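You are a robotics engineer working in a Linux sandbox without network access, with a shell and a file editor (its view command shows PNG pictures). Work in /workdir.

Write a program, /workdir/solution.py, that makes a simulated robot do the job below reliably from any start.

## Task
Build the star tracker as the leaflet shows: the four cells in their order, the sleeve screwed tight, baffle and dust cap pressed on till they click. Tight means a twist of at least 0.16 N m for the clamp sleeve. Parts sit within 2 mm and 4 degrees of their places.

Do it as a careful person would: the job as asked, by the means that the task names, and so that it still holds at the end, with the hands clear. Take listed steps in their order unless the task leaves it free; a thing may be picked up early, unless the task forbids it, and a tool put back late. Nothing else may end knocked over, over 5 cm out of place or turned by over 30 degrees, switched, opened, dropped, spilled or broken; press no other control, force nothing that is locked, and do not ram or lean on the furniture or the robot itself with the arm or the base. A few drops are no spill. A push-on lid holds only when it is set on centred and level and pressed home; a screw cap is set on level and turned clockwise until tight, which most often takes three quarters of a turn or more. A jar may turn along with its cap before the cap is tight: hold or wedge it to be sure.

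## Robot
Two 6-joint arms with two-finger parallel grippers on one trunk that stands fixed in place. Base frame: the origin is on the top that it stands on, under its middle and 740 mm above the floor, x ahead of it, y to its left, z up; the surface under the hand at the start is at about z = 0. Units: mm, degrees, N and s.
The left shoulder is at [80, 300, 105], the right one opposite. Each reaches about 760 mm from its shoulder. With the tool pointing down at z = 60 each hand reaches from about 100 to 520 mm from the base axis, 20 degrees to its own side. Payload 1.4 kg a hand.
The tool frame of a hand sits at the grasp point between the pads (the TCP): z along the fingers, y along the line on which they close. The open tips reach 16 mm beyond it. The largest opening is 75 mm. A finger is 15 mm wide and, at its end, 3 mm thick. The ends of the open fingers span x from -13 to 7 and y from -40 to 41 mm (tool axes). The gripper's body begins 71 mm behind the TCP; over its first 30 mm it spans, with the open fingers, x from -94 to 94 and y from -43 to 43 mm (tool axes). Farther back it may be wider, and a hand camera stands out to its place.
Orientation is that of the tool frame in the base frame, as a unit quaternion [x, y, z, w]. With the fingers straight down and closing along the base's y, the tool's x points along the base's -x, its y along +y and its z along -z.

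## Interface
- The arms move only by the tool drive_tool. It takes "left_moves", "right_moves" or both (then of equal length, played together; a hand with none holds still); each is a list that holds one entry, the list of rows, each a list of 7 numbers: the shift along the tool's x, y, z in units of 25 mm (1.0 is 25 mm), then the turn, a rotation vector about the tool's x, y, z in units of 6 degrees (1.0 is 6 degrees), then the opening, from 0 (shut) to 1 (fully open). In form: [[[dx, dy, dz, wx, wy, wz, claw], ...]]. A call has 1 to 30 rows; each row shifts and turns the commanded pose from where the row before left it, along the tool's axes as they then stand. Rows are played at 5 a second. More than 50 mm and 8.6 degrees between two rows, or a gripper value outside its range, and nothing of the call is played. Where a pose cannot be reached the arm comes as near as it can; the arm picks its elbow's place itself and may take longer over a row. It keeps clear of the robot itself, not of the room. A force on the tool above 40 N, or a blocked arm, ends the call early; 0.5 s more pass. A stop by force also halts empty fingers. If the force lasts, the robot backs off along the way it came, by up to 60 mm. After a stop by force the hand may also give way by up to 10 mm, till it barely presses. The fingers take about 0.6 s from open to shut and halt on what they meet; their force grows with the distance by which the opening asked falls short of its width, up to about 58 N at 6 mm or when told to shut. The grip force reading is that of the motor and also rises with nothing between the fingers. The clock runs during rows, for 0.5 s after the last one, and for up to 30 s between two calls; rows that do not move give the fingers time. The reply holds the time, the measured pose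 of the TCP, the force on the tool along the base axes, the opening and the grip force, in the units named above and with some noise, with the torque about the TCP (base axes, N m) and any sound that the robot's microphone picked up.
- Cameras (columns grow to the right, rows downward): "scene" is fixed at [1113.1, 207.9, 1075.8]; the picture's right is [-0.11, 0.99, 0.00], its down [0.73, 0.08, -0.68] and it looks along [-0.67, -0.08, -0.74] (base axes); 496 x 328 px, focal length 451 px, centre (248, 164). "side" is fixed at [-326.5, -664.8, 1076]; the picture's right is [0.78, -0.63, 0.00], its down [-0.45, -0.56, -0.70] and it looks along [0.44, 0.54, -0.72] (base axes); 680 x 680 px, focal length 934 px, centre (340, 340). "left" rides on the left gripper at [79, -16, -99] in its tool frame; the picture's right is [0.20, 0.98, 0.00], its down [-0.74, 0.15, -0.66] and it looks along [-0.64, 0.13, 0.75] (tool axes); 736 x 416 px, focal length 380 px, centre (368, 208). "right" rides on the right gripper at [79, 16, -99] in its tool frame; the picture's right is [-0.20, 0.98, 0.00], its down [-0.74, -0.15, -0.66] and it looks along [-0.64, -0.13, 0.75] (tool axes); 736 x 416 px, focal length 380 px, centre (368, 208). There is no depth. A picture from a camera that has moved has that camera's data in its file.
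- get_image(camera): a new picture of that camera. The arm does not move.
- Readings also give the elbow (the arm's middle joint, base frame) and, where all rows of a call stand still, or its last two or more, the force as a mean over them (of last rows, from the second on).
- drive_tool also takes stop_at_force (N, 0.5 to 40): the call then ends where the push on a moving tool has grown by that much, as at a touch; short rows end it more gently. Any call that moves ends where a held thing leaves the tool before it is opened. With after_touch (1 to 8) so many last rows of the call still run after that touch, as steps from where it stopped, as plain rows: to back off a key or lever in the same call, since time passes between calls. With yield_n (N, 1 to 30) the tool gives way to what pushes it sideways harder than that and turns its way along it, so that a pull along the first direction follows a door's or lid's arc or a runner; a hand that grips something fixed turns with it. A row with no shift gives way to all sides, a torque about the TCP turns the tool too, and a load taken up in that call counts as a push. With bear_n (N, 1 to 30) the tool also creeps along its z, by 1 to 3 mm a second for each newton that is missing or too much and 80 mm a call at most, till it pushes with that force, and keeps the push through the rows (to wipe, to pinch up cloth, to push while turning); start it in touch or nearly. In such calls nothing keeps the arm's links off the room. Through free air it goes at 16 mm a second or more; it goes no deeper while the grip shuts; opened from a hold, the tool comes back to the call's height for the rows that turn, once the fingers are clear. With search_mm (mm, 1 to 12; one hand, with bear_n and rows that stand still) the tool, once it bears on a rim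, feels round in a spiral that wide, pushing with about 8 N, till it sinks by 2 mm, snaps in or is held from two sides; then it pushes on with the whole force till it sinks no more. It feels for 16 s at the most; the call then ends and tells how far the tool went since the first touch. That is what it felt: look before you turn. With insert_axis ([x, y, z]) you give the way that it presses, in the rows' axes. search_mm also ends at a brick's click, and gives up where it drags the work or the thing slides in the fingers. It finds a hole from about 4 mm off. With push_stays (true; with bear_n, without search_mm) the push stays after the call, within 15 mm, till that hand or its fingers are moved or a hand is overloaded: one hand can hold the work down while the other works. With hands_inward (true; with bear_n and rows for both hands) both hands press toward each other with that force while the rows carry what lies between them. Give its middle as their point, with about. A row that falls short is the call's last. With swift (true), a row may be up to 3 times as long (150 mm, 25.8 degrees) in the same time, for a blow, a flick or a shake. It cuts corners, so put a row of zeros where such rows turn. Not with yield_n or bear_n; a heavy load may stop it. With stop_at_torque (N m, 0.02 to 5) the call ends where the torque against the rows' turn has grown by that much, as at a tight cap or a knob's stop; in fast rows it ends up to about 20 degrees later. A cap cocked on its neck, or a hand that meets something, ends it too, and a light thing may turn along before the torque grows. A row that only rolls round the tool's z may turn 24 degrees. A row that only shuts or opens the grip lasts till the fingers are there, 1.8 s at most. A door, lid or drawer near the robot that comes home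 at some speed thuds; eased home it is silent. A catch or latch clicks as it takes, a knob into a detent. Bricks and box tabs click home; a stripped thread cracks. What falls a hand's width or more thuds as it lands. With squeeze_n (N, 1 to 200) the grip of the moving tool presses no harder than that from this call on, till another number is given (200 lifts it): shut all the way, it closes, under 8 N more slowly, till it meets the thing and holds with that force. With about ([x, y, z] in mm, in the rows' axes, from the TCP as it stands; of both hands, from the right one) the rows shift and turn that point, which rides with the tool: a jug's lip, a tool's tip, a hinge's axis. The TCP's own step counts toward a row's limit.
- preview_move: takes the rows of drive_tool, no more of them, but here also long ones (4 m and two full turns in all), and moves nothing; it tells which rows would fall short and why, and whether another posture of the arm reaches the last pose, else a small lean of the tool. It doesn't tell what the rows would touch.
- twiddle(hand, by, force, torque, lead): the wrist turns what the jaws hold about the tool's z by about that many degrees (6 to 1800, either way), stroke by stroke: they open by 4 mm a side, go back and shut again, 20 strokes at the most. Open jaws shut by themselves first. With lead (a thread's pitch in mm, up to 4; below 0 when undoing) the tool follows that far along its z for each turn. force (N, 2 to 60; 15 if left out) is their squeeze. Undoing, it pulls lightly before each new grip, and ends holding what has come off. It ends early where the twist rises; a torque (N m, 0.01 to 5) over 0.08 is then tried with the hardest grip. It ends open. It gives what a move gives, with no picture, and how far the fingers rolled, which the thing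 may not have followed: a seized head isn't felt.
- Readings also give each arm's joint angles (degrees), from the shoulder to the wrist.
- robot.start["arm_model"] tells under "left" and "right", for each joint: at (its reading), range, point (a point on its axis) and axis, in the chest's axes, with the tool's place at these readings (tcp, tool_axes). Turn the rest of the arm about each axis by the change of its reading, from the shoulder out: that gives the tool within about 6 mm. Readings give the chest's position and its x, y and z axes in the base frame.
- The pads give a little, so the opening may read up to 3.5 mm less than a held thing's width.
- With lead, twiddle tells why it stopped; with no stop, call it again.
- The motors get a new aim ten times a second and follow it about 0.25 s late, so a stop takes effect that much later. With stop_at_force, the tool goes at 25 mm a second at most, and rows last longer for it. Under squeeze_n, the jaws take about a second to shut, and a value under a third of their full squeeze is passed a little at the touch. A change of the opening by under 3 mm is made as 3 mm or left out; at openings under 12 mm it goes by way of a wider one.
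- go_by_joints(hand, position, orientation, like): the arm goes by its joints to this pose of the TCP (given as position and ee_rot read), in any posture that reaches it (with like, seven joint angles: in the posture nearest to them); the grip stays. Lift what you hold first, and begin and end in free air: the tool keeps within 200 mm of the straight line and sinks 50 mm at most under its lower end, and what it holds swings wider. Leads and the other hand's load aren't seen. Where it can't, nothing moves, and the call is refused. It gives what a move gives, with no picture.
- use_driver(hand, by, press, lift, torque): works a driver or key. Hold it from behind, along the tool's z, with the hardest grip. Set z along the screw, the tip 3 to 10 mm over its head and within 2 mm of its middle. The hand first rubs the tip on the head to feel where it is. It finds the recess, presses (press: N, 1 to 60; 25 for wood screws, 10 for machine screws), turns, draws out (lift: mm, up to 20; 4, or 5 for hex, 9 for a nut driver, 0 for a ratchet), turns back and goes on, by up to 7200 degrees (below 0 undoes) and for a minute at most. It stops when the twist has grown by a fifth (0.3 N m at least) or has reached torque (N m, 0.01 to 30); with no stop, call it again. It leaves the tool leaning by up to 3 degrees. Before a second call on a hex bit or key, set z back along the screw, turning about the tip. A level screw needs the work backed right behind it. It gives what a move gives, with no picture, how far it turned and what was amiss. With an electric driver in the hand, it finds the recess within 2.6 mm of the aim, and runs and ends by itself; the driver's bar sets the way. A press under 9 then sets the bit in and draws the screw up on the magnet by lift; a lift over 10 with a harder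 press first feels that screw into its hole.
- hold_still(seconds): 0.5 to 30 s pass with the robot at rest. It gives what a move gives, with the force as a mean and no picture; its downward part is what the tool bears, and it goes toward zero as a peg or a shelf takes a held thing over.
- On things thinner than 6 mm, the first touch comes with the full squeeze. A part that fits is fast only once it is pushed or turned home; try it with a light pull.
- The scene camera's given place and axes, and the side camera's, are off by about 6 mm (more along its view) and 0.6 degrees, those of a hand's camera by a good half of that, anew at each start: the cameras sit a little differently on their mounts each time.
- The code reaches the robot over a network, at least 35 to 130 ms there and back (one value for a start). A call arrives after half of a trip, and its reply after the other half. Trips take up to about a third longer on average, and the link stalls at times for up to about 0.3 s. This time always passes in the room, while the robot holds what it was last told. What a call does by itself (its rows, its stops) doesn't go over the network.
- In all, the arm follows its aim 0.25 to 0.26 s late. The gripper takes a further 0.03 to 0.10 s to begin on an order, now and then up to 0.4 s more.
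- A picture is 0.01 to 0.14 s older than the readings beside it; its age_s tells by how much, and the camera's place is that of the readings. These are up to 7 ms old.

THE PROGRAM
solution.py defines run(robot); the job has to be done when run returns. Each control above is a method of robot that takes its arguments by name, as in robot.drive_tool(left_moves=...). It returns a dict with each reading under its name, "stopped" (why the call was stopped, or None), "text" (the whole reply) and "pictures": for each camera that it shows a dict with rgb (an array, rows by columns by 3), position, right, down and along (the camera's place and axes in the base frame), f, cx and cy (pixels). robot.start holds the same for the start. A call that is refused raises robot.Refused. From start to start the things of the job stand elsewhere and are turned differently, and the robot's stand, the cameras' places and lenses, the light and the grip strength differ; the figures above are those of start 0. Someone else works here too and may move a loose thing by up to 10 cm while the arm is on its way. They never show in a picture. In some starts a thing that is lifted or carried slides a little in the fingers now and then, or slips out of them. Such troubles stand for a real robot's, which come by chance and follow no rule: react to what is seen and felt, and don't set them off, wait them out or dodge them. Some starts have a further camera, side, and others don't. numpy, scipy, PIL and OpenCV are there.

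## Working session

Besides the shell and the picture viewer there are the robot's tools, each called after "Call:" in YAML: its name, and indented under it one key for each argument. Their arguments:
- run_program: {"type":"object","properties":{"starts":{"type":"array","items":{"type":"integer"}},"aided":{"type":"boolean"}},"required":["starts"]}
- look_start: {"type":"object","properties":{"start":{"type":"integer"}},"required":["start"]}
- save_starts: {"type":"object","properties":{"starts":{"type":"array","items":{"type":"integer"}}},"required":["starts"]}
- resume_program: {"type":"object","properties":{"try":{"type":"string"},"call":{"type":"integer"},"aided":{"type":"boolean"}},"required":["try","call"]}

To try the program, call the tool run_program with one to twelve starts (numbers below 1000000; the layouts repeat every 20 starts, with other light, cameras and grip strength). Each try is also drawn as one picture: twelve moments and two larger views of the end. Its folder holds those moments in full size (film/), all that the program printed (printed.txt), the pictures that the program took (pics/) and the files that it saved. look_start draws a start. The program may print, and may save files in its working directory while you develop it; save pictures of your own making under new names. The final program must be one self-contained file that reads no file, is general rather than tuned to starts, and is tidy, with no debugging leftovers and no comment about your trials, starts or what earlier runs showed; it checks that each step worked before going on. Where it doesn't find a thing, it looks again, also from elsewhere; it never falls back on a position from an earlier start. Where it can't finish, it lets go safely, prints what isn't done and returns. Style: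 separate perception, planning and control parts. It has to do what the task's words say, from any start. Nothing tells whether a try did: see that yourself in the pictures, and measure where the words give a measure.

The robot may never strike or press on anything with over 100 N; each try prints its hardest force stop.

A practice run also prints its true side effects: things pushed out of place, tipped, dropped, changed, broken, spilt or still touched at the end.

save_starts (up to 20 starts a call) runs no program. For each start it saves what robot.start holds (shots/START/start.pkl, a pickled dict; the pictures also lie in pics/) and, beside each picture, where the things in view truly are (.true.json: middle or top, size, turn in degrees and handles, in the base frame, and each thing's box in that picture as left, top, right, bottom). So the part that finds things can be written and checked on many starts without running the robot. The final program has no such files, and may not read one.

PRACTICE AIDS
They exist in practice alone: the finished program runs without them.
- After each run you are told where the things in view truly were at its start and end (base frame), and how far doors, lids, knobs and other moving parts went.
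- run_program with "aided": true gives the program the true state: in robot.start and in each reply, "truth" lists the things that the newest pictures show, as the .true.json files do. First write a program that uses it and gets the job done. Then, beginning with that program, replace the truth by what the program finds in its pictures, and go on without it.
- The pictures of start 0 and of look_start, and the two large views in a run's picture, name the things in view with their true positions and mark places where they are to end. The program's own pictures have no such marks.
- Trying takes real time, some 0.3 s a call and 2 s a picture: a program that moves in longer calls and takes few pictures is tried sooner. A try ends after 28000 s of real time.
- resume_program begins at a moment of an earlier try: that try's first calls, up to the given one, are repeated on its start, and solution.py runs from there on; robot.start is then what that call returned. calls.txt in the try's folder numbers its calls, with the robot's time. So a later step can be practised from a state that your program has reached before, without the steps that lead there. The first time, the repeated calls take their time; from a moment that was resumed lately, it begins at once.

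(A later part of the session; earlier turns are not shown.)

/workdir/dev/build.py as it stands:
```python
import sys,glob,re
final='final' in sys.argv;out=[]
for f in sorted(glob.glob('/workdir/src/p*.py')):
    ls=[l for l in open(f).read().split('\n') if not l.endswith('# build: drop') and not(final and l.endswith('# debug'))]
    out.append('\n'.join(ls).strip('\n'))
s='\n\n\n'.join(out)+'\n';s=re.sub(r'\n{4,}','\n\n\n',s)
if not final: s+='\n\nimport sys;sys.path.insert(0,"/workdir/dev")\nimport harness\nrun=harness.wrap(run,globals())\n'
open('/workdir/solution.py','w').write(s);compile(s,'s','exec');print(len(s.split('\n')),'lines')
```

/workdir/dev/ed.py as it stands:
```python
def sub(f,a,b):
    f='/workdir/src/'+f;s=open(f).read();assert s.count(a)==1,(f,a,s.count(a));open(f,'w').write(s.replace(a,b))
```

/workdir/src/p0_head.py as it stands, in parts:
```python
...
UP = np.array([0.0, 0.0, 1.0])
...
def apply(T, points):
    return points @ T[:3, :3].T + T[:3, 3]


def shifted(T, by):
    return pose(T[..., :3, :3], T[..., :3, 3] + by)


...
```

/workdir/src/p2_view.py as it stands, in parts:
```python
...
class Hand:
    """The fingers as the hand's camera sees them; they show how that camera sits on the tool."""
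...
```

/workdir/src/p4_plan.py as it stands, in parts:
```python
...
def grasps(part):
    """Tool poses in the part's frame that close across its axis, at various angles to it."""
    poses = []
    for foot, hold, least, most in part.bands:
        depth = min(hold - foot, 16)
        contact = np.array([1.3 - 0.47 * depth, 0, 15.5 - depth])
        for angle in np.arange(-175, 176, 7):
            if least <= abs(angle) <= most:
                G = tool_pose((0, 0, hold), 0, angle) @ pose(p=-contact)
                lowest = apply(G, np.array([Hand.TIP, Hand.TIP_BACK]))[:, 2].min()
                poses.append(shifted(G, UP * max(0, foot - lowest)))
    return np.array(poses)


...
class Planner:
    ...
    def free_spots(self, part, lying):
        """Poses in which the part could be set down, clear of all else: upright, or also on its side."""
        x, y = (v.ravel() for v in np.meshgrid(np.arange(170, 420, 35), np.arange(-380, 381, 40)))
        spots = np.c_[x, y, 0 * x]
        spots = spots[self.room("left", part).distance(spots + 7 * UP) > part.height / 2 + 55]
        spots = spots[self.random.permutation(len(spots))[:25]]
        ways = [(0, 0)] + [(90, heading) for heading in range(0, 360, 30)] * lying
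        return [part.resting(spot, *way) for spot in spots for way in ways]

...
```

```bash
cd /workdir; cat src/p2_view.py; cat dev/t57.py; cat dev/harness.py
```

```text
from p1_things import *  # build: drop


# ======================================================================================
# Perception
# ======================================================================================

def moved(T, step):
    """The pose shifted, and turned about its own origin, in the base's axes."""
    return pose(from_twist(step)[:3, :3] @ T[:3, :3], T[:3, 3] + step[:3])


def offset(T, origin):
    """The step that takes `origin` to T."""
    return to_twist(pose(T[..., :3, :3] @ origin[:3, :3].T, T[..., :3, 3] - origin[:3, 3]))


def carried(lever):
    """Maps a body's step at one point to its step at a point that lies `lever` further."""
    A = np.eye(6)
    A[:3, 3:] = np.cross(np.eye(3), np.radians(lever)).T
    return A


def spread(sigmas, R=np.eye(3)):
    """Covariance of a step, from its standard deviations in the axes R."""
    A = np.kron(np.eye(2), R) * np.array(sigmas, float)
    return A @ A.T


def lookup(image, pixels):
    pixels = pixels.astype(np.float32)
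    return cv2.remap(image, pixels[..., 0], pixels[..., 1], cv2.INTER_LINEAR, borderMode=cv2.BORDER_REPLICATE)


def colour_kinds(rgb, white):
    """Sorts the pixels into a few colours."""
    r, g, b = np.moveaxis(cv2.GaussianBlur(rgb.astype(np.float32), (0, 0), 1.0) / white + 0.02, -1, 0)
    kinds = np.select([(r > 1.9 * g) & (r > 1.6 * b), (g > 1.45 * r) & (g > 1.15 * b),
                       (b > 1.7 * r) & (b > 1.3 * g), (r > 1.8 * b) & (g > 1.4 * b),
                       r + g + b < 0.9, r + g + b < 1.6],
                      [RED, GREEN, BLUE, GOLD, BLACK, MID], WHITE)
    return kinds.astype(np.uint8)


class View:
    """A picture, with the pose of its camera."""

    FLANK = 2.5

    def __init__(self, picture, camera):
        self.rgb, self.focal = picture["rgb"], picture["f"]
        self.centre = np.array([picture["cx"], picture["cy"]]) - 0.5
        self.camera = camera
        self.light = cv2.GaussianBlur((self.rgb.astype(np.float32) / 255) ** 2.2 + 0.002, (0, 0), 0.6)
        gx, gy = (cv2.Sobel(self.light ** 0.25, cv2.CV_32F, *way, scale=1 / 8) for way in ((1, 0), (0, 1)))
        xx, xy, yy = ((a * b).mean(2) for a, b in ((gx, gx), (gx, gy), (gy, gy)))
        self.faint = max(0.008, 2.5 * np.sqrt(np.median(xx + yy)))
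        xx, xy, yy = (cv2.GaussianBlur(m, (0, 0), 1.5) for m in (xx, xy, yy))
        self.grain = np.dstack([xx - yy, 2 * xy]) / (xx + yy + self.faint ** 2)[..., None]
        self.kinds = None

    def hide(self, polygons, white):
        """Leaves out the border and what these convex solids cover."""
        covered = np.ones(self.rgb.shape[:2], np.uint8)
        covered[1:-1, 1:-1] = 0
        for corners in polygons:
            cv2.fillConvexPoly(covered, cv2.convexHull(self.project(corners).round().astype(np.int32)), 1)
        usable = cv2.dilate(covered, np.ones((7, 7), np.uint8)) == 0
        self.kinds = colour_kinds(self.rgb, white) * usable
        self.grain *= usable[..., None]

    def project(self, points):
        local = (points - self.camera[:3, 3]) @ self.camera[:3, :3]
        return local[..., :2] / np.maximum(local[..., 2:], 5.0) * self.focal + self.centre

    def rays(self, pixels):
        flat = (pixels - self.centre) / self.focal
        rays = np.concatenate([flat, np.ones_like(flat[..., :1])], -1) @ self.camera[:3, :3].T
        return rays / norm(rays, axis=-1, keepdims=True)

    def at(self, image, pixels):
        x, y = np.moveaxis(np.rint(pixels).astype(int), -1, 0)
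        return image[y.clip(0, image.shape[0] - 1), x.clip(0, image.shape[1] - 1)]

    def cast(self, shape, T, rays):
        return shape.cast(apply(inv(T), self.camera[:3, 3]), rays @ T[:3, :3])

    def shows(self, points, border=0):
        """Whether each point lies in the picture, or within so many mm of it."""
        depth = ((points - self.camera[:3, 3]) @ self.camera[:3, 2])[..., None]
        margin = border * self.focal / np.maximum(depth, 20)
        return ((depth > 20) & (np.abs(self.project(points) - self.centre) < self.centre + margin)).all(-1)

    def patches(self, colours, z, thickness):
        """Where the picture has thick patches of these colours, taken to lie at the height z."""
        depth = cv2.distanceTransform((self.kinds & colours > 0).astype(np.uint8), cv2.DIST_L2, 3)[::3, ::3]
        rows, columns = np.nonzero(depth > 1.5)
        rays = self.rays(3.0 * np.c_[columns, rows])
        distance = (z - self.camera[2, 3]) / np.minimum(rays[:, 2], -1e-3)
        points = self.camera[:3, 3] + distance[:, None] * rays
        widths = depth[rows, columns] * distance / self.focal * (distance > 0) * (distance < 620)
        found = []
        while len(widths) and widths.max() > thickness:
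            best = widths.argmax()
            found.append(points[best])
            widths *= norm(rays - rays[best], axis=1) * distance[best] > 35
        return found

    def normals(self, points, tangents):
        along = self.project(points + 0.1 * tangents) - self.project(points)
        return along[:, ::-1] * [1, -1] / (norm(along, axis=1, keepdims=True) + 1e-9)

    def outline(self, shape, T, others=()):
        """The edge points that no solid hides, and the edges' normals in the picture."""
        points, tangents = shape.edges(apply(inv(T), self.camera[:3, 3]))
        points, tangents = apply(T, points), tangents @ T[:3, :3].T
        distance = norm(points - self.camera[:3, 3], axis=1)
        rays = (points - self.camera[:3, 3]) / distance[:, None]
        free = np.all([self.cast(*thing, rays)[0] > distance for thing in [(shape, T), *others]], 0)
        return points[free], self.normals(points[free], tangents[free])

    def face(self, shape, T, points, others=()):
        """A grid of pixels that the thing covers between these points, and the colours that it may have there."""
        if not len(points):
            return np.zeros((0, 2)), np.zeros(0, np.uint8)
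        corners = self.project(points)
        pixels = np.stack(np.meshgrid(*np.linspace(corners.min(0), corners.max(0), 22).T), -1).reshape(-1, 2)
        distance, colours = self.cast(shape, T, self.rays(pixels))
        telling = (colours > 0) & (colours != ANY)
        for thing in others:
            telling &= self.cast(*thing, self.rays(pixels))[0] > distance
        return pixels[telling], colours[telling]

    def slide(self, shape, T, reach, others=()):
        """The pose within `reach` across the line of sight that matches best, and how well."""
        points, normals = self.outline(shape, T, others)
        near = self.shows(points, reach / 2)
        points, normals = points[near], normals[near]
        pixels, colours = self.face(shape, T, points, others)
        if len(points) < 10 or len(pixels) < 5:
            return T, -1.0
        middle = points.mean(0)
        distance = norm(middle - self.camera[:3, 3])
        most = np.ceil(reach * self.focal / distance / 2)
        steps = 2.0 * np.arange(-most, most + 1)
        shifts = np.stack(np.meshgrid(steps, steps), -1).reshape(-1, 1, 2)
        few, fewer = slice(0, None, 1 + len(points) // 150), slice(0, None, 1 + len(pixels) // 120)
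        nx, ny = normals[few].T
        grain = self.at(self.grain, self.project(points[few]) + shifts)
        kinds = self.at(self.kinds, pixels[fewer] + shifts)
        match = ((grain * np.c_[nx * nx - ny * ny, 2 * nx * ny]).sum(2).mean(1)
                 + 0.5 * np.where(kinds & colours[fewer], 1, -1.0 * (kinds > 0)).mean(1))
        ray = self.rays(self.project(middle) + shifts[match.argmax(), 0])
        return shifted(T, self.camera[:3, 3] + distance * ray - middle), match.max()

    def flanks(self, points, normals, things):
        """The colours that the solids may show a little before and a little behind each edge."""
        rays = self.rays(self.project(points) + np.multiply.outer([-self.FLANK, self.FLANK], normals))
        distance, colours = np.array([self.cast(*thing, rays.reshape(-1, 3)) for thing in things]).swapaxes(0, 1)
        colours = np.take_along_axis(colours, distance.argmin(0)[None], 0).astype(np.uint8)
        return np.where(colours, colours, ANY).reshape(2, -1, 1)

    def nearest_edges(self, points, normals, reach, things=()):
        """How many pixels along its normal each point lies from an edge; NaN where there is none."""
        across = np.arange(-reach - 1, reach + 1.01, 0.5)
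        line = self.project(points)[:, None] + across[:, None] * normals[:, None]
        along = normals[:, None, ::-1] * [1, -1]
        profile = sum(lookup(self.light, line + k * along) for k in (-2, -1, 0, 1, 2)) / 5
        slope, contrast = (np.sqrt(((p[:, 2:] - p[:, :-2]) ** 2).mean(2)) for p in (profile, profile ** 0.25))
        before, here, after = slope[:, :-2], slope[:, 1:-1], slope[:, 2:]
        contrast, across = contrast[:, 1:-1], across[2:-2]
        peaks = (here >= before) & (here > after) & (contrast > self.faint)
        if things:
            for side, colours in zip((-self.FLANK, self.FLANK), self.flanks(points, normals, things)):
                peaks &= (self.at(self.kinds, line[:, 2:-2] + side * normals[:, None]) & colours) > 0
        liking = peaks * np.sqrt(contrast) * np.exp(-1.4 * (across / reach) ** 2)
        best = np.arange(len(points)), liking.argmax(1)
        bend = np.minimum(before + after - 2 * here, -1e-9)
        place = across + 0.25 * (before - after) / bend
        return np.where(peaks[best], place[best], np.nan)

    def gradients(self, points, normals, origin):
        """Pixels along the normals for each unit of a step about the origin."""
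        local = (points - self.camera[:3, 3]) @ self.camera[:3, :3]
        slope = np.c_[normals, -(normals * local[:, :2]).sum(1) / local[:, 2]] * self.focal / local[:, 2:]
        slope = slope @ self.camera[:3, :3].T
        return np.c_[slope, np.radians(np.cross(points - origin, slope))]

    def usable_outline(self, shape, T, others):
        points, normals = self.outline(shape, T, others)
        usable = self.at(self.kinds, self.project(points)) > 0
        return points[usable], normals[usable], len(points)

    def fit(self, shape, T, expected, covariance, others=(), reaches=(8, 7, 6, 5, 4, 3, 2.5, 2, 2)):
        """Draws the shape's edges onto the picture's, starting from T."""
        prior, information = inv(covariance), np.zeros((6, 6))
        for reach in reaches:
            points, normals, _ = self.usable_outline(shape, T, others)
            if len(points) < 10:
                break
            gaps = self.nearest_edges(points, normals, reach, [(shape, T), *others])
            found = ~np.isnan(gaps)
            J, gaps = self.gradients(points, normals, T[:3, 3])[found], gaps[found]
            step = np.zeros(6)
            for _ in range(5):
                weights = 1 / (1 + ((gaps - J @ step) * 5 / reach) ** 2)
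                information = J.T @ (J * weights[:, None])
                step = np.linalg.solve(information + prior, J.T @ (weights * gaps) - prior @ offset(T, expected))
            T = moved(T, step)
        return Match(self, shape, T, information, others, expected, covariance)

    def polish(self, match, shape, others):
        """Shakes a fit, in case it has caught on neighbouring edges; the harder the less of the thing is seen."""
        for count, shake in enumerate(np.random.default_rng(0).normal(size=(6 if match.points > 160 else 18, 6))):
            if not 0.2 < match.edge_share < 0.86:
                break
            if count < 6:
                step = np.linalg.cholesky(inv(match.information / (3 * match.points) + match.prior)) @ shake
            else:
                step = shake * [2.5, 2.5, 2.5, 0, 0, 0]
            other = self.fit(shape, moved(match.pose, step), match.expected, match.covariance, others,
                             (6, 5, 4, 3, 2, 2))
            match = max(match, other, key=lambda m: m.merit)
        return match


class Match:
    """A fitted pose, with what speaks for it."""

    def __init__(self, view, shape, T, information, others, expected, covariance):
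        self.pose, self.information, self.rests = T, information, False
        self.expected, self.covariance, self.prior = expected, covariance, inv(covariance)
        points, normals, whole = view.usable_outline(shape, T, others)
        self.points, self.in_sight = len(points), len(points) / max(whole, 1)
        gaps = view.nearest_edges(points, normals, 2.5, [(shape, T), *others]) if len(points) else [np.nan]
        close = np.maximum(0.9, 0.55 * view.focal / norm(points - view.camera[:3, 3], axis=1))
        self.edge_share = (np.abs(gaps) < close).sum() / max(len(points), 1)
        pixels, colours = view.face(shape, T, points, others)
        kinds = view.at(view.kinds, pixels)
        self.colour_share = ((kinds & colours) > 0).sum() / max((kinds > 0).sum(), 1)
        away = offset(T, expected)
        self.surprise = np.sqrt(away @ self.prior @ away)
        self.quality = self.edge_share * self.colour_share * min(1.0, self.points / 50)
        self.merit = self.quality - 0.002 * self.surprise ** 2

    def __repr__(self): return f"[n{self.points} sight{self.in_sight:.2f} e{self.edge_share:.2f} c{self.colour_share:.2f} s{self.surprise:.1f}]"  # debug


class Hand:
    """The fingers as the hand's camera sees them; they show how that camera sits on the tool."""

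    # Corners of a finger: x, distance outward from its pad, z.
    TIP, TIP_OUT, TIP_BACK = (5.9, 0.4, 16.3), (5.85, 2.8, 15.2), (-5.6, -0.5, 14.0)
    KNEE, HIP, HEEL = (6.05, 7.4, -11.7), (6.3, 25.0, -54.4), (3.4, 25.7, -61.0)
    FIN, FIN_OUT = (-50.8, 2.1, -34.2), (-29.75, 23.9, -62.4)
    SLIDE = [(5.6, -28, -63.1), (5.0, 0, -62.9)]
    PAD = np.array([0.0, 0.0, 8.0])

    def __init__(self, mount):
        self.nominal = self.mount = mount
        self.near = np.sign(mount[1, 3])
        self.brightest, self.white = 0, None
        self.agreement = 0.0

    @staticmethod
    def corners(points, side, gap):
        return (np.array(points, float) + [0, gap / 2, 0]) * [1, side, 1]

    def solids(self, gap):
        """Convex pieces that cover the gripper, in the tool's frame."""
        tip = [self.TIP, self.TIP_OUT, self.TIP_BACK, self.KNEE, (6, 0, -12), (-30, 1, -12), (-26, 5, -12)]
        root = tip[3:] + [self.HIP, self.HEEL, self.FIN, (-90, 2, -62), (-85, 24, -62), (6, 1, -62)]
        slide = [(x, y, z) for x in (-3, 7) for y in (-37, 25) for z in (-63, -72)]
        body = [(x, y, z) for x, z in ((-3, -69.3), (20, -95)) for y in (-60, 60)]
        return ([self.corners(piece, side, gap) for piece in (tip, root) for side in (-1, 1)]
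                + [self.corners(slide, -self.near, gap), np.array(body)])

    def edges(self, gap):
        """Points on the silhouette, and tangents that have the finger on one and the same side."""
        near, far = self.near, -self.near
        pieces = [(self.KNEE, self.TIP_OUT, near, 0.1, 0.9), (self.HIP, self.KNEE, near, 0.1, 0.9),
                  (self.FIN_OUT, self.HEEL, near, 0.4, 0.95), (self.TIP_BACK, self.FIN, near, 0.08, 0.8),
                  (self.TIP_OUT, self.KNEE, far, 0.1, 0.9), (self.KNEE, self.HIP, far, 0.1, 0.8),
                  (self.FIN, self.TIP_BACK, far, 0.35, 0.95), (*self.SLIDE, far, 0.05, 0.35)]
        points, tangents = [], []
        for a, b, side, first, last in pieces:
            a, b = self.corners([a, b], side, gap)
            points.append(a + np.outer(np.linspace(first, last, 12), b - a))
            tangents.append(np.tile(far * (b - a) / norm(b - a), (12, 1)))
        return np.vstack(points), np.vstack(tangents)

    def calibrate(self, picture, gap):
        """Fits the mount to the open, empty fingers, against the brightest background so far: the table."""
        self.brightest = np.maximum(self.brightest, picture["rgb"])
        self.white = 0.96 * np.median(self.brightest[:len(self.brightest) // 2], (0, 1))
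        view = View(dict(picture, rgb=self.brightest), self.nominal)
        grey = view.light.mean(2) ** 0.25
        points, tangents = self.edges(gap)
        normals = view.normals(points, tangents)
        grid = np.meshgrid(*(np.arange(-most, most + 1, 1.5) for most in (6, 6, 12)))
        shifts = np.stack(grid, -1).reshape(-1, 3) @ self.nominal[:3, :3].T
        pixels = view.project(points + shifts[:, None])
        contrast = (lookup(grey, pixels + 6 * normals) - lookup(grey, pixels - 6 * normals)).clip(-0.2, 0.2)
        T = pose(p=self.nominal[:3, 3] + shifts[contrast.mean(1).argmax()])
        prior = inv(spread([2, 2, 4, 0.3, 0.3, 0.3], self.nominal[:3, :3]))
        home = pose(p=self.nominal[:3, 3])
        for reach in (10, 8, 6, 4, 3, 2, 2):
            seen = apply(T @ inv(home), points)
            gaps = view.nearest_edges(seen, normals, reach)
            found = ~np.isnan(gaps)
            J, step = view.gradients(seen, normals, T[:3, 3])[found], np.zeros(6)
            for _ in range(5):
                weights = 1 / (1 + ((gaps[found] - J @ step) * 4 / reach) ** 2)
                step = np.linalg.solve(J.T @ (J * weights[:, None]) + prior,
                                       J.T @ (weights * gaps[found]) - prior @ offset(T, home))
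            T = moved(T, step)
        self.mount = home @ inv(T) @ self.nominal
        self.agreement = (np.abs(gaps) < 0.8).mean()
from t34 import *
import io,contextlib
for name,ways in [('filter cell',[(180,0),(90,0),(90,100),(90,200)]),('thick lens cell',[(180,0),(90,180)]),('clamp sleeve',[(0,0),(180,0)]),('light baffle',[(180,0),(90,0),(90,120),(90,240)]),('dust cap',[(180,0)])][int(sys.argv[1])::2]:
  for way in ways:
    sc=scene(12);P=Planner(sc);p=[p for p in PARTS if p.name==name][0]
    for b in PARTS[:PARTS.index(p)]: del sc.loose[b];sc.built.append(b)
    sc.loose[p]=S(p.resting(np.array([290.,-200,0]) if name!='filter cell' else np.array([250.,230,0]),*way))
    if name in('thick lens cell','clamp sleeve'):sc.loose[BAFFLE]=S(BAFFLE.resting(np.array([200.,450,0])))
    f=io.StringIO();t0=time.time()
    try:
        with contextlib.redirect_stdout(f): r=P.fetch(p)
    except Trouble as e: r=e
    print(name,way,round(time.time()-t0),f.getvalue().replace('np.float64','').replace('np.int64','').replace('\n',' ')[:220], r if isinstance(r,Trouble) else '',flush=True)
import sys,pickle,traceback,time,numpy as np,cv2,copy
np.set_printoptions(suppress=True,linewidth=200,precision=1)
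class Log:
    def __init__(s,robot): s._r=robot;s.start=robot.start;s.Refused=robot.Refused;s.log=[('start',{},robot.start)];s.npic=0;s.b=None;s.prev={}
    def __getattr__(s,n):
        f=getattr(s._r,n)
        def g(**k):
            r=f(**k);c=dict(r,tag=str(len(s.log)))
            if n=='get_image':
                print(f'  pic {s.npic} call {len(s.log)} {k["camera"]}');s.npic+=1
                b=s.b;sc=b.scene
                c['state']=dict(white={a:h.white for a,h in b.calibration.hands.items()},x=b.calibration.state.copy(),P=b.calibration.covariance.copy(),mount={a:h.mount for a,h in b.calibration.hands.items()},loose={p.name:v.pose for p,v in sc.loose.items()},held={a:(p.name,g) for a,(p,g) in sc.held.items()},built=[p.name for p in sc.built],fallen=[p.name for p in sc.handled],rests=[p.name for p,v in sc.loose.items() if v.on_table],taken=sc.slid_to,jig=sc.jig and sc.jig.pose,leaflet=sc.leaflet)
                cur={t['name']:t for t in r.get('truth') or []}
                for nm,t in cur.items():
                    v=(tuple(t['centre']),t['tilt'])
                    if nm in s.prev and s.prev[nm]!=v: print('     TRUE',nm,t['centre'],'tilt',t['tilt'],'z',t['foot_top_z'])
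                    s.prev[nm]=v
            if r.get('heard'):print('  HEARD',r['heard'],'call',len(s.log))
            s.log.append((n,k,c));return r
        return g
def wrap(run,G):
    def go(robot):
        out=sys.stdout;sys.stdout=open('out.txt','w',buffering=1);R=Log(robot);B=G['Builder'];init=B.__init__;t0=time.process_time()
        def new(s,r): init(s,r);R.b=s
        B.__init__=new
        try: run(R)
        except Exception: traceback.print_exc(file=sys.stdout);print('EXC',traceback.format_exc()[-300:],file=out)
        finally:
            print('END',R.b.link.readings['t'],'calls',len(R.log),'pics',R.npic,'cpu',round(time.process_time()-t0));pickle.dump(R.log,open('log.pkl','wb'))
            txt=open('out.txt').read().split('\n');print(*[l[:90] for l in txt if l.startswith(('TROUBLE','Stopped','END'))][-6:],sep='\n',file=out)
    return go
```

```bash
cd /workdir/dev; export OMP_NUM_THREADS=1 OPENBLAS_NUM_THREADS=1
python3 - <<'E'
from ed import sub
sub('p4_plan.py','for heading in range(0, 360, 30)] * lying','for heading in range(0, 360, 30) if lying]')
E
cd ..; python3 dev/build.py; cd dev; (timeout 500 python3 t57.py 0 > /tmp/a0.txt 2>&1 &  timeout 500 python3 t57.py 1 > /tmp/a1.txt 2>&1; wait); cat /tmp/a0.txt /tmp/a1.txt
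```

```text
1974 lines
filter cell (180, 0) 0 fetch filter cell ((inf), 'left', (0))  no way to take the filter cell
filter cell (90, 0) 0 fetch filter cell ((25.572120720224994), 'left', (35))    angle 70 75.0 [-13.11  19.56 110.86  69.86  -4.62 -12.28]  
filter cell (90, 100) 0 fetch filter cell ((8.18948428545244), 'left', (33))    angle 56 75.0 [ 22.78  -6.05 146.87  48.56 -32.74 -74.76]  
filter cell (90, 200) 0 fetch filter cell ((17.664831599108503), 'left', (34))    angle 63 57.0 [-59.71 -10.69 147.33  53.44  28.52 101.53]  
clamp sleeve (0, 0) 0 fetch clamp sleeve ((0.7759274801922009), 'right', (71))    angle 21 75.0 [ 22.51 -12.68 133.25  38.84   2.96  -6.89]  
clamp sleeve (180, 0) 7 fetch clamp sleeve ((inf), 'left', (0))    relay ((35.203884521085456), 'right', (53)) [220.25 105.79  27.9  -46.72  80.93  46.72]    angle 133 75.0 [-11.47  10.54 136.13  46.4   45.63  73.49]  
dust cap (180, 0) 3 fetch dust cap ((inf), 'left', (0))    relay ((40.77537722751239), 'right', (33)) [339.07 289.74  29.   -46.72  80.93  46.72]    angle 140 75.0 [ -8.18  19.19 126.03  54.11  36.11  60.85]  
thick lens cell (180, 0) 0 fetch thick lens cell ((inf), 'left', (0))  no way to take the thick lens cell
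thick lens cell (90, 180) 0 fetch thick lens cell ((14.229147403125253), 'left', (35))    angle 70 57.0 [-74.5   44.99  71.06  43.68  14.62 105.26]  
light baffle (180, 0) 4 fetch light baffle ((inf), 'left', (0))    relay ((inf), 'left', (0)) False  no way to take the light baffle
light baffle (90, 0) 0 fetch light baffle ((10.107954388672542), 'right', (36))    angle 77 75.0 [ 10.9   18.83 110.35  61.88  17.02   7.61]  
light baffle (90, 120) 4 fetch light baffle ((inf), 'left', (0))    relay ((29.81197402622316), 'right', (9)) [ 254.   -355.75   29.     90.73   52.38  -90.73]    angle -112 75.0 [  0.91   2.4  133.48  43.07  26.37  58.39]  
light baffle (90, 240) 0 fetch light baffle ((19.076952474504314), 'right', (18))    angle -49 75.0 [  7.38 -19.92 149.75  22.71  31.51 -44.59]  
```

```bash
cd /workdir/dev; export OMP_NUM_THREADS=1 OPENBLAS_NUM_THREADS=1
python3 - <<'E'
from ed import sub
sub('p4_plan.py','''                lowest = apply(G, np.array([Hand.TIP, Hand.TIP_BACK]))[:, 2].min()
                poses.append(shifted(G, UP * max(0, foot - lowest)))
''','''                tips = apply(G, np.array([Hand.TIP, Hand.TIP_BACK]))[:, 2]
                rise = max(0, foot - tips.min()) if abs(angle) < 115 else min(0, part.height - 5 - tips.max())
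                poses.append(shifted(G, UP * rise))
''')
E
cd ..; python3 dev/build.py; cd dev; (timeout 500 python3 t57.py 0 > /tmp/a0.txt 2>&1 &  timeout 500 python3 t57.py 1 > /tmp/a1.txt 2>&1; wait); cat /tmp/a0.txt /tmp/a1.txt | grep '180, 0\|Err'; (timeout 300 python3 t34.py 0 > /tmp/a0.txt 2>&1 &  timeout 300 python3 t34.py 1 > /tmp/a1.txt 2>&1; wait); cat /tmp/a0.txt /tmp/a1.txt | cut -c1-200
```

```text
1975 lines
filter cell (180, 0) 5 fetch filter cell ((inf), 'left', (0))    relay ((50.029781382392116), 'left', (6)) [270.75 387.36  22.5   46.72  80.93 -46.72]    angle -133 75.0 [-48.64 -22.41 152.51  38.43  45.22 -73.76]  
clamp sleeve (180, 0) 7 fetch clamp sleeve ((inf), 'left', (0))    relay ((35.203884521085456), 'right', (53)) [220.25 105.79  27.9  -46.72  80.93  46.72]    angle 133 75.0 [-11.47  10.54 136.13  46.4   45.63  73.49]  
dust cap (180, 0) 3 fetch dust cap ((inf), 'left', (0))    relay ((40.77537722751239), 'right', (33)) [339.07 289.74  29.   -46.72  80.93  46.72]    angle 140 75.0 [ -8.18  19.19 126.03  54.11  36.11  60.85]  
thick lens cell (180, 0) 5 fetch thick lens cell ((inf), 'left', (0))    relay ((47.43090025973203), 'right', (6)) [ 275.   -327.5    22.5    69.28   69.28  -69.28]    angle -133 75.0 [  4.64 -20.64 154.08  15.61  37.05 -44.59]  
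light baffle (180, 0) 4 fetch light baffle ((inf), 'left', (0))    relay ((41.388501073152554), 'right', (6)) [ 226.   -364.25   29.    -46.72   80.93   46.72]    angle -133 75.0 [  5.37 -20.25 153.94  14.88  36.68 -43.81]  
 0 9s r16@-21 r1@21 l0@14 r1@28 r44@-91R(l1) r1@28(l2) l1@35(l4)
 2 3s r5@14 l2@14 l1@21 l14@35 r13@-49(r1) r2@28(r3) r1@42(r4)
 4 3s r5@14 r13@-21 r0@14 r1@21 l20@63(r1) r1@28(r2) r1@35(r3)
 6 11s r4@14 r0@14 r0@14 r1@21 linf@-49R(r1) r39@-7R(r2) r3@35(r3)
 8 9s l4@14 l0@14 l2@28 r1@21 rinf@84R(l2) r1@28(l3) l3@35(l4)
10 9s r5@14 r1@21 l1@21 r1@21 r24@-70(l2) r1@28(l3) l2@35(l4)
12 2s r4@14 l1@21 l1@21 r1@21 l13@56(r1) r1@28(r3) l3@35(r4)
14 2s r5@14 r0@14 l2@28 r31@14 l13@63(r1) r2@28(r3) l1@35(r4)
16 2s l4@14 l0@14 l2@14 r1@21 l12@-49(l2) r2@28(l3) l1@35(l4)
18 8s r4@14 r1@21 r1@14 r1@21 l25@70(r1) r1@28(r2) r2@35(r4)
 1 2s l4@14 r0@14 r1@28 r1@21 l13@-49(r1) l1@28(r3) l2@35(r4)
 3 9s r4@14 r16@-21n r2@21 r1@21 l45@-98R(r1) r1@28(r2) r1@35(r4)
 5 9s r4@14 l3@35 l1@21 r1@21 linf@105R(r1) r1@28(r3) r1@35(r4)
 7 9s l8@42 r0@14 r1@14 r2@21 r25@70(r1) r1@28(r2) r1@35(r3)
 9 10s l5@21 r0@14 r0@14 r1@21 r70@56nR(r1) r2@28(r3) l3@35(r4)
11 8s r4@14 r1@14 l1@21 r1@21 rinf@98R(l2) l1@28(l3) r2@42(l4)
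13 9s r4@14 l1@14 r1@14 r1@21 linf@91R(r2) r1@28(r3) l2@35(r4)
15 2s r10@-7 r1@21 r0@14 r10@35n l16@63(r2) r1@28(r3) r1@35(r4)
17 2s r5@14 l1@14 l1@21 r2@21 l19@-70(r2) r1@28(r3) r2@35(r4)
19 2s r4@14 r0@14 r1@28 r2@21 r13@-49(r1) l27@49(r2) r2@35(r3)
```

```bash
cd /workdir; python3 dev/build.py; rm -rf src_bak_026; cp -r src src_bak_026; ls runs | tail -3; df -h /workdir | tail -1
```

```text
1975 lines
026_start75
026_start76
026_start77
/dev/vda        252G  5.3G   76G   7% /
```

Call:
run_program:
  starts: [78,79,80,81,82,83,84,85,86,87,88,89]
  aided: true

```text
start 78: the program ran to its end; ended at 665 s after 423 calls; force stops 0; side effects: none; picture: runs/027_start78/film.png
truly, at the start (base frame, mm): filter cell middle [403.0, -400.0, 9.0], turned -176.0 degrees; thick lens cell middle [327.0, 163.0, 13.0], turned 96.0 degrees; aperture cell middle [250.0, -25.0, 8.0], turned -78.0 degrees; thin lens cell middle [381.0, -76.0, 10.0], turned -34.0 degrees; clamp sleeve middle [412.0, 60.0, 28.0], turned -138.0 degrees; light baffle middle [419.0, -252.0, 28.0], turned -61.0 degrees; dust cap middle [226.0, 114.0, 12.0], turned -121.0 degrees; leaflet middle [583.0, -146.0, 133.0], turned -89.0 degrees
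truly, at the end (base frame, mm): filter cell middle [280.0, -180.0, 66.0], turned -150.0 degrees; thick lens cell middle [280.0, -180.0, 82.0], turned 66.0 degrees; aperture cell middle [280.0, -180.0, 97.0], turned -108.0 degrees; thin lens cell middle [280.0, -181.0, 110.0], turned -18.0 degrees; clamp sleeve middle [280.0, -180.0, 92.0], turned 133.0 degrees; light baffle middle [280.0, -180.0, 153.0], turned -44.0 degrees; dust cap middle [280.0, -180.0, 186.0], turned -154.0 degrees
END 664.7 calls 424 pics 73 cpu 94

start 79: the program ran to its end; ended at 685 s after 428 calls; force stops 0; side effects: none; picture: runs/027_start79/film.png
truly, at the start (base frame, mm): filter cell middle [329.0, -349.0, 9.0], turned -99.0 degrees; thick lens cell middle [240.0, -11.0, 13.0], turned 31.0 degrees; aperture cell middle [425.0, 114.0, 8.0], turned 131.0 degrees; thin lens cell middle [406.0, -126.0, 10.0], turned 20.0 degrees; clamp sleeve middle [444.0, -22.0, 28.0], turned 66.0 degrees; light baffle middle [156.0, -237.0, 28.0], turned -165.0 degrees; dust cap middle [117.0, 140.0, 12.0], turned -32.0 degrees; leaflet middle [608.0, -271.0, 133.0], turned -89.0 degrees
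truly, at the end (base frame, mm): filter cell middle [280.0, -180.0, 66.0], turned -99.0 degrees; thick lens cell middle [279.0, -180.0, 82.0], turned 0.0 degrees; aperture cell middle [279.0, -180.0, 97.0], turned 115.0 degrees; thin lens cell middle [279.0, -181.0, 110.0], turned -23.0 degrees; clamp sleeve middle [280.0, -180.0, 92.0], turned 40.0 degrees; light baffle middle [280.0, -180.0, 153.0], turned -118.0 degrees; dust cap middle [280.0, -180.0, 186.0], turned -93.0 degrees; leaflet middle [608.0, -271.0, 133.0], turned -89.0 degrees
END 685.2 calls 429 pics 73 cpu 88

start 80: the program ran to its end; ended at 780 s after 492 calls; force stops 0; side effects: none; picture: runs/027_start80/film.png
truly, at the start (base frame, mm): filter cell middle [162.0, -239.0, 9.0], turned 68.0 degrees; thick lens cell middle [411.0, 64.0, 13.0], turned -98.0 degrees; aperture cell middle [404.0, 205.0, 8.0], turned 122.0 degrees; thin lens cell middle [208.0, -25.0, 10.0], turned -76.0 degrees; clamp sleeve middle [146.0, 56.0, 28.0], turned -169.0 degrees; light baffle middle [321.0, -136.0, 28.0], turned -140.0 degrees; dust cap middle [376.0, 387.0, 12.0], turned 70.0 degrees; leaflet middle [595.0, 230.0, 133.0], turned -100.0 degrees
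truly, at the end (base frame, mm): filter cell middle [280.0, 120.0, 66.0], turned -95.0 degrees; thick lens cell middle [280.0, 119.0, 82.0], turned -86.0 degrees; aperture cell middle [280.0, 119.0, 97.0], turned 105.0 degrees; thin lens cell middle [280.0, 119.0, 110.0], turned -75.0 degrees; clamp sleeve middle [280.0, 120.0, 92.0], turned -166.0 degrees; light baffle middle [280.0, 120.0, 153.0], turned -109.0 degrees; dust cap middle [280.0, 120.0, 186.0], turned 26.0 degrees; leaflet middle [595.0, 230.0, 133.0], turned -100.0 degrees
END 779.9 calls 493 pics 86 cpu 113

start 81: the program ran to its end; ended at 724 s after 455 calls; force stops 0; side effects: none; picture: runs/027_start81/film.png
truly, at the start (base frame, mm): filter cell middle [122.0, -138.0, 9.0], turned 106.0 degrees; thick lens cell middle [410.0, -124.0, 13.0], turned -59.0 degrees; aperture cell middle [231.0, 219.0, 8.0], turned -55.0 degrees; thin lens cell middle [284.0, -282.0, 10.0], turned -46.0 degrees; clamp sleeve middle [432.0, 114.0, 28.0], turned -20.0 degrees; light baffle middle [260.0, 55.0, 28.0], turned -70.0 degrees; dust cap middle [316.0, 290.0, 12.0], turned 81.0 degrees; leaflet middle [606.0, -74.0, 133.0], turned -92.0 degrees
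truly, at the end (base frame, mm): filter cell middle [280.0, -80.0, 66.0], turned 135.0 degrees; thick lens cell middle [279.0, -80.0, 82.0], turned -46.0 degrees; aperture cell middle [279.0, -80.0, 97.0], turned -87.0 degrees; thin lens cell middle [279.0, -81.0, 110.0], turned 11.0 degrees; clamp sleeve middle [280.0, -80.0, 92.0], turned 53.0 degrees; light baffle middle [280.0, -80.0, 153.0], turned -82.0 degrees; dust cap middle [280.0, -80.0, 186.0], turned -8.0 degrees; sensor housing middle [40.0, 730.0, 35.0], turned -90.0 degrees
END 723.5 calls 456 pics 84 cpu 108

start 82: the program ran to its end; ended at 689 s after 446 calls; force stops 0; side effects: none; picture: runs/027_start82/film.png
truly, at the start (base frame, mm): filter cell middle [198.0, -377.0, 9.0], turned 132.0 degrees; thick lens cell middle [334.0, -50.0, 13.0], turned -149.0 degrees; aperture cell middle [320.0, 243.0, 8.0], turned 34.0 degrees; thin lens cell middle [103.0, 0.0, 10.0], turned -148.0 degrees; clamp sleeve middle [330.0, 118.0, 28.0], turned 32.0 degrees; light baffle middle [80.0, -95.0, 28.0], turned 88.0 degrees; dust cap middle [164.0, 181.0, 12.0], turned 54.0 degrees; leaflet middle [519.0, -22.0, 133.0], turned -90.0 degrees
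truly, at the end (base frame, mm): filter cell middle [230.0, -30.0, 66.0], turned -44.0 degrees; thick lens cell middle [230.0, -31.0, 82.0], turned -118.0 degrees; aperture cell middle [229.0, -31.0, 97.0], turned -11.0 degrees; thin lens cell middle [229.0, -31.0, 110.0], turned -42.0 degrees; clamp sleeve middle [230.0, -30.0, 92.0], turned -58.0 degrees; light baffle middle [230.0, -30.0, 153.0], turned 13.0 degrees; dust cap middle [230.0, -30.0, 186.0], turned 39.0 degrees
TROUBLE the filter cell has moved
TROUBLE the filter cell has moved
TROUBLE stopped in row 7 (right hand): the held thing left the tool; the commanded pose is
END 688.8 calls 447 pics 80 cpu 95

start 83: the program ran to its end; ended at 669 s after 449 calls; force stops 0; side effects: none; picture: runs/027_start83/film.png
truly, at the start (base frame, mm): filter cell middle [241.0, -510.0, 9.0], turned 177.0 degrees; thick lens cell middle [157.0, -246.0, 13.0], turned 174.0 degrees; aperture cell middle [391.0, -129.0, 8.0], turned -106.0 degrees; thin lens cell middle [344.0, -262.0, 10.0], turned -167.0 degrees; clamp sleeve middle [190.0, -64.0, 28.0], turned -118.0 degrees; light baffle middle [374.0, -467.0, 28.0], turned -73.0 degrees; dust cap middle [178.0, 80.0, 12.0], turned 131.0 degrees; leaflet middle [541.0, -68.0, 133.0], turned -91.0 degrees
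truly, at the end (base frame, mm): filter cell middle [280.0, -130.0, 66.0], turned -124.0 degrees; thick lens cell middle [279.0, -130.0, 82.0], turned 119.0 degrees; aperture cell middle [279.0, -130.0, 97.0], turned -48.0 degrees; thin lens cell middle [279.0, -130.0, 110.0], turned -161.0 degrees; clamp sleeve middle [280.0, -130.0, 92.0], turned -162.0 degrees; light baffle middle [280.0, -130.0, 153.0], turned -2.0 degrees; dust cap middle [280.0, -130.0, 186.0], turned 88.0 degrees
TROUBLE stopped in row 6 (right hand): the held thing left the tool; the commanded pose is
TROUBLE stopped in row 5 (right hand): the held thing left the tool; the commanded pose is
END 669.4 calls 450 pics 83 cpu 97

start 84: the program ran to its end; ended at 646 s after 428 calls; force stops 0; side effects: none; picture: runs/027_start84/film.png
truly, at the start (base frame, mm): filter cell middle [287.0, -300.0, 9.0], turned -137.0 degrees; thick lens cell middle [172.0, -283.0, 13.0], turned 168.0 degrees; aperture cell middle [151.0, 29.0, 8.0], turned 69.0 degrees; thin lens cell middle [403.0, -332.0, 10.0], turned -78.0 degrees; clamp sleeve middle [244.0, -76.0, 28.0], turned -163.0 degrees; light baffle middle [383.0, -35.0, 28.0], turned 42.0 degrees; dust cap middle [402.0, 135.0, 12.0], turned -125.0 degrees; leaflet middle [593.0, -273.0, 133.0], turned -81.0 degrees
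truly, at the end (base frame, mm): filter cell middle [280.0, -180.0, 66.0], turned 162.0 degrees; thick lens cell middle [280.0, -180.0, 82.0], turned -19.0 degrees; aperture cell middle [280.0, -179.0, 97.0], turned 23.0 degrees; thin lens cell middle [280.0, -179.0, 110.0], turned -46.0 degrees; clamp sleeve middle [280.0, -180.0, 92.0], turned 105.0 degrees; light baffle middle [280.0, -180.0, 153.0], turned 42.0 degrees; dust cap middle [280.0, -180.0, 186.0], turned -139.0 degrees; sensor housing middle [40.0, 630.0, 35.0], turned -90.0 degrees; leaflet middle [593.0, -273.0, 133.0], turned -81.0 degrees; circuit board middle [40.0, 800.0, 29.0], turned -95.0 degrees
END 646.4 calls 429 pics 73 cpu 92

start 85: the program ran to its end; ended at 736 s after 460 calls; force stops 0; side effects: none; picture: runs/027_start85/film.png
truly, at the start (base frame, mm): filter cell middle [232.0, 66.0, 9.0], turned -146.0 degrees; thick lens cell middle [95.0, 33.0, 13.0], turned -174.0 degrees; aperture cell middle [413.0, 22.0, 8.0], turned -99.0 degrees; thin lens cell middle [410.0, -115.0, 10.0], turned 25.0 degrees; clamp sleeve middle [134.0, -146.0, 28.0], turned 53.0 degrees; light baffle middle [349.0, -211.0, 28.0], turned 63.0 degrees; dust cap middle [220.0, 192.0, 12.0], turned 80.0 degrees; leaflet middle [598.0, 35.0, 133.0], turned -100.0 degrees
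truly, at the end (base frame, mm): filter cell middle [280.0, -80.0, 66.0], turned -146.0 degrees; thick lens cell middle [280.0, -80.0, 82.0], turned -68.0 degrees; aperture cell middle [279.0, -80.0, 97.0], turned -113.0 degrees; thin lens cell middle [279.0, -80.0, 110.0], turned 39.0 degrees; clamp sleeve middle [280.0, -80.0, 92.0], turned -126.0 degrees; light baffle middle [280.0, -80.0, 153.0], turned 95.0 degrees; dust cap middle [280.0, -80.0, 186.0], turned 51.0 degrees; sensor housing middle [40.0, 730.0, 35.0], turned -90.0 degrees
END 735.6 calls 461 pics 81 cpu 104

start 86: the program ran to its end; ended at 673 s after 415 calls; force stops 0; side effects: none; picture: runs/027_start86/film.png
truly, at the start (base frame, mm): filter cell middle [141.0, -480.0, 9.0], turned -4.0 degrees; thick lens cell middle [366.0, -64.0, 13.0], turned -47.0 degrees; aperture cell middle [225.0, 1.0, 8.0], turned 100.0 degrees; thin lens cell middle [376.0, -287.0, 10.0], turned 91.0 degrees; clamp sleeve middle [466.0, 105.0, 28.0], turned -42.0 degrees; light baffle middle [180.0, -337.0, 28.0], turned -23.0 degrees; dust cap middle [165.0, -121.0, 12.0], turned 30.0 degrees; leaflet middle [586.0, -269.0, 133.0], turned -76.0 degrees
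truly, at the end (base frame, mm): filter cell middle [280.0, -180.0, 66.0], turned 103.0 degrees; thick lens cell middle [279.0, -180.0, 82.0], turned -49.0 degrees; aperture cell middle [279.0, -179.0, 97.0], turned 18.0 degrees; thin lens cell middle [279.0, -179.0, 110.0], turned 121.0 degrees; clamp sleeve middle [280.0, -180.0, 92.0], turned 52.0 degrees; light baffle middle [280.0, -180.0, 153.0], turned -82.0 degrees; dust cap middle [280.0, -180.0, 186.0], turned 30.0 degrees; leaflet middle [586.0, -269.0, 133.0], turned -76.0 degrees
TROUBLE the aperture cell has moved
END 673.2 calls 416 pics 74 cpu 81

start 87: the program ran to its end; ended at 658 s after 425 calls; force stops 0; side effects: none; picture: runs/027_start87/film.png
truly, at the start (base frame, mm): filter cell middle [152.0, -207.0, 9.0], turned 8.0 degrees; thick lens cell middle [392.0, -14.0, 13.0], turned -130.0 degrees; aperture cell middle [425.0, -163.0, 8.0], turned -67.0 degrees; thin lens cell middle [232.0, -302.0, 10.0], turned 123.0 degrees; clamp sleeve middle [273.0, -49.0, 28.0], turned 158.0 degrees; light baffle middle [411.0, -330.0, 28.0], turned -54.0 degrees; dust cap middle [222.0, 118.0, 12.0], turned 149.0 degrees; leaflet middle [596.0, -205.0, 133.0], turned -98.0 degrees
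truly, at the end (base frame, mm): filter cell middle [280.0, -180.0, 66.0], turned 38.0 degrees; thick lens cell middle [279.0, -180.0, 82.0], turned -146.0 degrees; aperture cell middle [279.0, -180.0, 97.0], turned -22.0 degrees; thin lens cell middle [279.0, -180.0, 110.0], turned -161.0 degrees; clamp sleeve middle [280.0, -180.0, 92.0], turned -121.0 degrees; light baffle middle [280.0, -180.0, 153.0], turned -24.0 degrees; dust cap middle [280.0, -180.0, 186.0], turned 119.0 degrees; leaflet middle [596.0, -205.0, 133.0], turned -98.0 degrees
END 657.9 calls 426 pics 75 cpu 98

start 88: the program ran to its end; ended at 782 s after 463 calls; force stops 0; side effects: none; picture: runs/027_start88/film.png
truly, at the start (base frame, mm): filter cell middle [157.0, -86.0, 9.0], turned -26.0 degrees; thick lens cell middle [305.0, 164.0, 13.0], turned 146.0 degrees; aperture cell middle [67.0, 104.0, 8.0], turned 106.0 degrees; thin lens cell middle [227.0, 153.0, 10.0], turned 166.0 degrees; clamp sleeve middle [437.0, -13.0, 28.0], turned 167.0 degrees; light baffle middle [342.0, -121.0, 28.0], turned -145.0 degrees; dust cap middle [254.0, 371.0, 12.0], turned -12.0 degrees; leaflet middle [608.0, -14.0, 133.0], turned -91.0 degrees
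truly, at the end (base frame, mm): filter cell middle [280.0, 20.0, 66.0], turned 36.0 degrees; thick lens cell middle [279.0, 20.0, 82.0], turned 131.0 degrees; aperture cell middle [279.0, 20.0, 97.0], turned -164.0 degrees; thin lens cell middle [279.0, 20.0, 110.0], turned 140.0 degrees; clamp sleeve middle [280.0, 20.0, 92.0], turned -169.0 degrees; light baffle middle [280.0, 20.0, 153.0], turned -112.0 degrees; dust cap middle [280.0, 20.0, 186.0], turned -118.0 degrees
TROUBLE stopped in row 6 (right hand): the held thing left the tool; the commanded pose is
END 781.8 calls 464 pics 83 cpu 146

start 89: the program ran to its end; ended at 718 s after 448 calls; force stops 0; side effects: none; picture: runs/027_start89/film.png
truly, at the start (base frame, mm): filter cell middle [206.0, -184.0, 9.0], turned 19.0 degrees; thick lens cell middle [306.0, 121.0, 13.0], turned 145.0 degrees; aperture cell middle [206.0, 72.0, 8.0], turned -13.0 degrees; thin lens cell middle [337.0, -221.0, 10.0], turned 48.0 degrees; clamp sleeve middle [366.0, -91.0, 28.0], turned 83.0 degrees; light baffle middle [254.0, -272.0, 28.0], turned -93.0 degrees; dust cap middle [64.0, 104.0, 12.0], turned -158.0 degrees; leaflet middle [607.0, -87.0, 133.0], turned -83.0 degrees
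truly, at the end (base frame, mm): filter cell middle [280.0, -80.0, 66.0], turned 19.0 degrees; thick lens cell middle [280.0, -81.0, 82.0], turned 132.0 degrees; aperture cell middle [280.0, -81.0, 97.0], turned -43.0 degrees; thin lens cell middle [279.0, -81.0, 110.0], turned 95.0 degrees; clamp sleeve middle [280.0, -80.0, 92.0], turned -122.0 degrees; light baffle middle [280.0, -80.0, 153.0], turned -22.0 degrees; dust cap middle [280.0, -80.0, 186.0], turned -85.0 degrees
END 718.2 calls 449 pics 78 cpu 97
```

```bash
cd /workdir/runs; for s in 78 79 80 81 82 83 84 85 86 87 88 89; do echo "--$s: $(grep -c '^stroke' 027_start$s/out.txt) $(grep '^stroke' 027_start$s/out.txt | tail -1 | cut -c1-140) | $(grep HEARD 027_start$s/out.txt | tr -d '\n' | cut -c1-200)"; done; cat 027_start82/printed.txt | head; ls 027_start82
```

```text
--78: 12 stroke 11 [0.06, 0.05, 0.11, 0.08, 0.07, 0.22, 0.25, 0.29, 0.32, 0.28, 0.36, 0.41, 0.4, 0.54] |   HEARD snap call 373  HEARD snap call 418
--79: 13 stroke 12 [0.07, 0.05, 0.08, 0.1, 0.1, 0.09, 0.14, 0.29, 0.31, 0.33, 0.38, 0.37, 0.35, 0.56] |   HEARD snap call 385  HEARD snap call 423
--80: 13 stroke 12 [0.14, 0.11, 0.21, 0.21, 0.24, 0.29, 0.29, 0.33, 0.35, 0.36, 0.39, 0.41, 0.37, 0.8] |   HEARD snap call 445  HEARD snap call 487
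--81: 12 stroke 11 [0.09, 0.08, 0.12, 0.08, 0.16, 0.23, 0.3, 0.27, 0.31, 0.32, 0.35, 0.39, 0.37, 0.57] |   HEARD snap call 411  HEARD snap call 450
--82: 12 stroke 11 [0.14, 0.14, 0.08, 0.11, 0.15, 0.17, 0.24, 0.25, 0.32, 0.33, 0.31, 0.35, 0.35, 0.51] |   HEARD snap call 400  HEARD snap call 441
--83: 12 stroke 11 [0.11, 0.15, 0.16, 0.16, 0.2, 0.23, 0.28, 0.3, 0.27, 0.33, 0.35, 0.37, 0.37, 0.56] |   HEARD snap call 405  HEARD snap call 444
--84: 13 stroke 12 [0.11, 0.11, 0.09, 0.07, 0.1, 0.18, 0.29, 0.3, 0.33, 0.35, 0.34, 0.38, 0.36, 0.68] |   HEARD snap call 379  HEARD snap call 423
--85: 13 stroke 12 [0.09, 0.12, 0.08, 0.14, 0.21, 0.22, 0.23, 0.26, 0.33, 0.3, 0.35, 0.36, 0.36, 0.68] |   HEARD snap call 410  HEARD snap call 455
--86: 12 stroke 11 [0.11, 0.09, 0.08, 0.11, 0.22, 0.26, 0.25, 0.29, 0.27, 0.34, 0.35, 0.35, 0.36, 0.55] |   HEARD snap call 374  HEARD snap call 410
--87: 13 stroke 12 [0.1, 0.13, 0.09, 0.19, 0.25, 0.25, 0.3, 0.37, 0.3, 0.36, 0.39, 0.39, 0.38, 0.56] |   HEARD snap call 382  HEARD snap call 420
--88: 12 stroke 11 [0.11, 0.1, 0.1, 0.13, 0.1, 0.26, 0.28, 0.31, 0.32, 0.37, 0.37, 0.4, 0.39, 0.85] |   HEARD snap call 409  HEARD snap call 458
--89: 12 stroke 11 [0.11, 0.1, 0.1, 0.08, 0.1, 0.13, 0.13, 0.27, 0.35, 0.34, 0.33, 0.36, 0.38, 0.51] |   HEARD snap call 395  HEARD snap call 443
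TROUBLE the filter cell has moved
TROUBLE the filter cell has moved
TROUBLE stopped in row 7 (right hand): the held thing left the tool; the commanded pose is
END 688.8 calls 447 pics 80 cpu 95
calls.txt
film
film.png
log.pkl
out.txt
pics
printed.txt
solution.py
```

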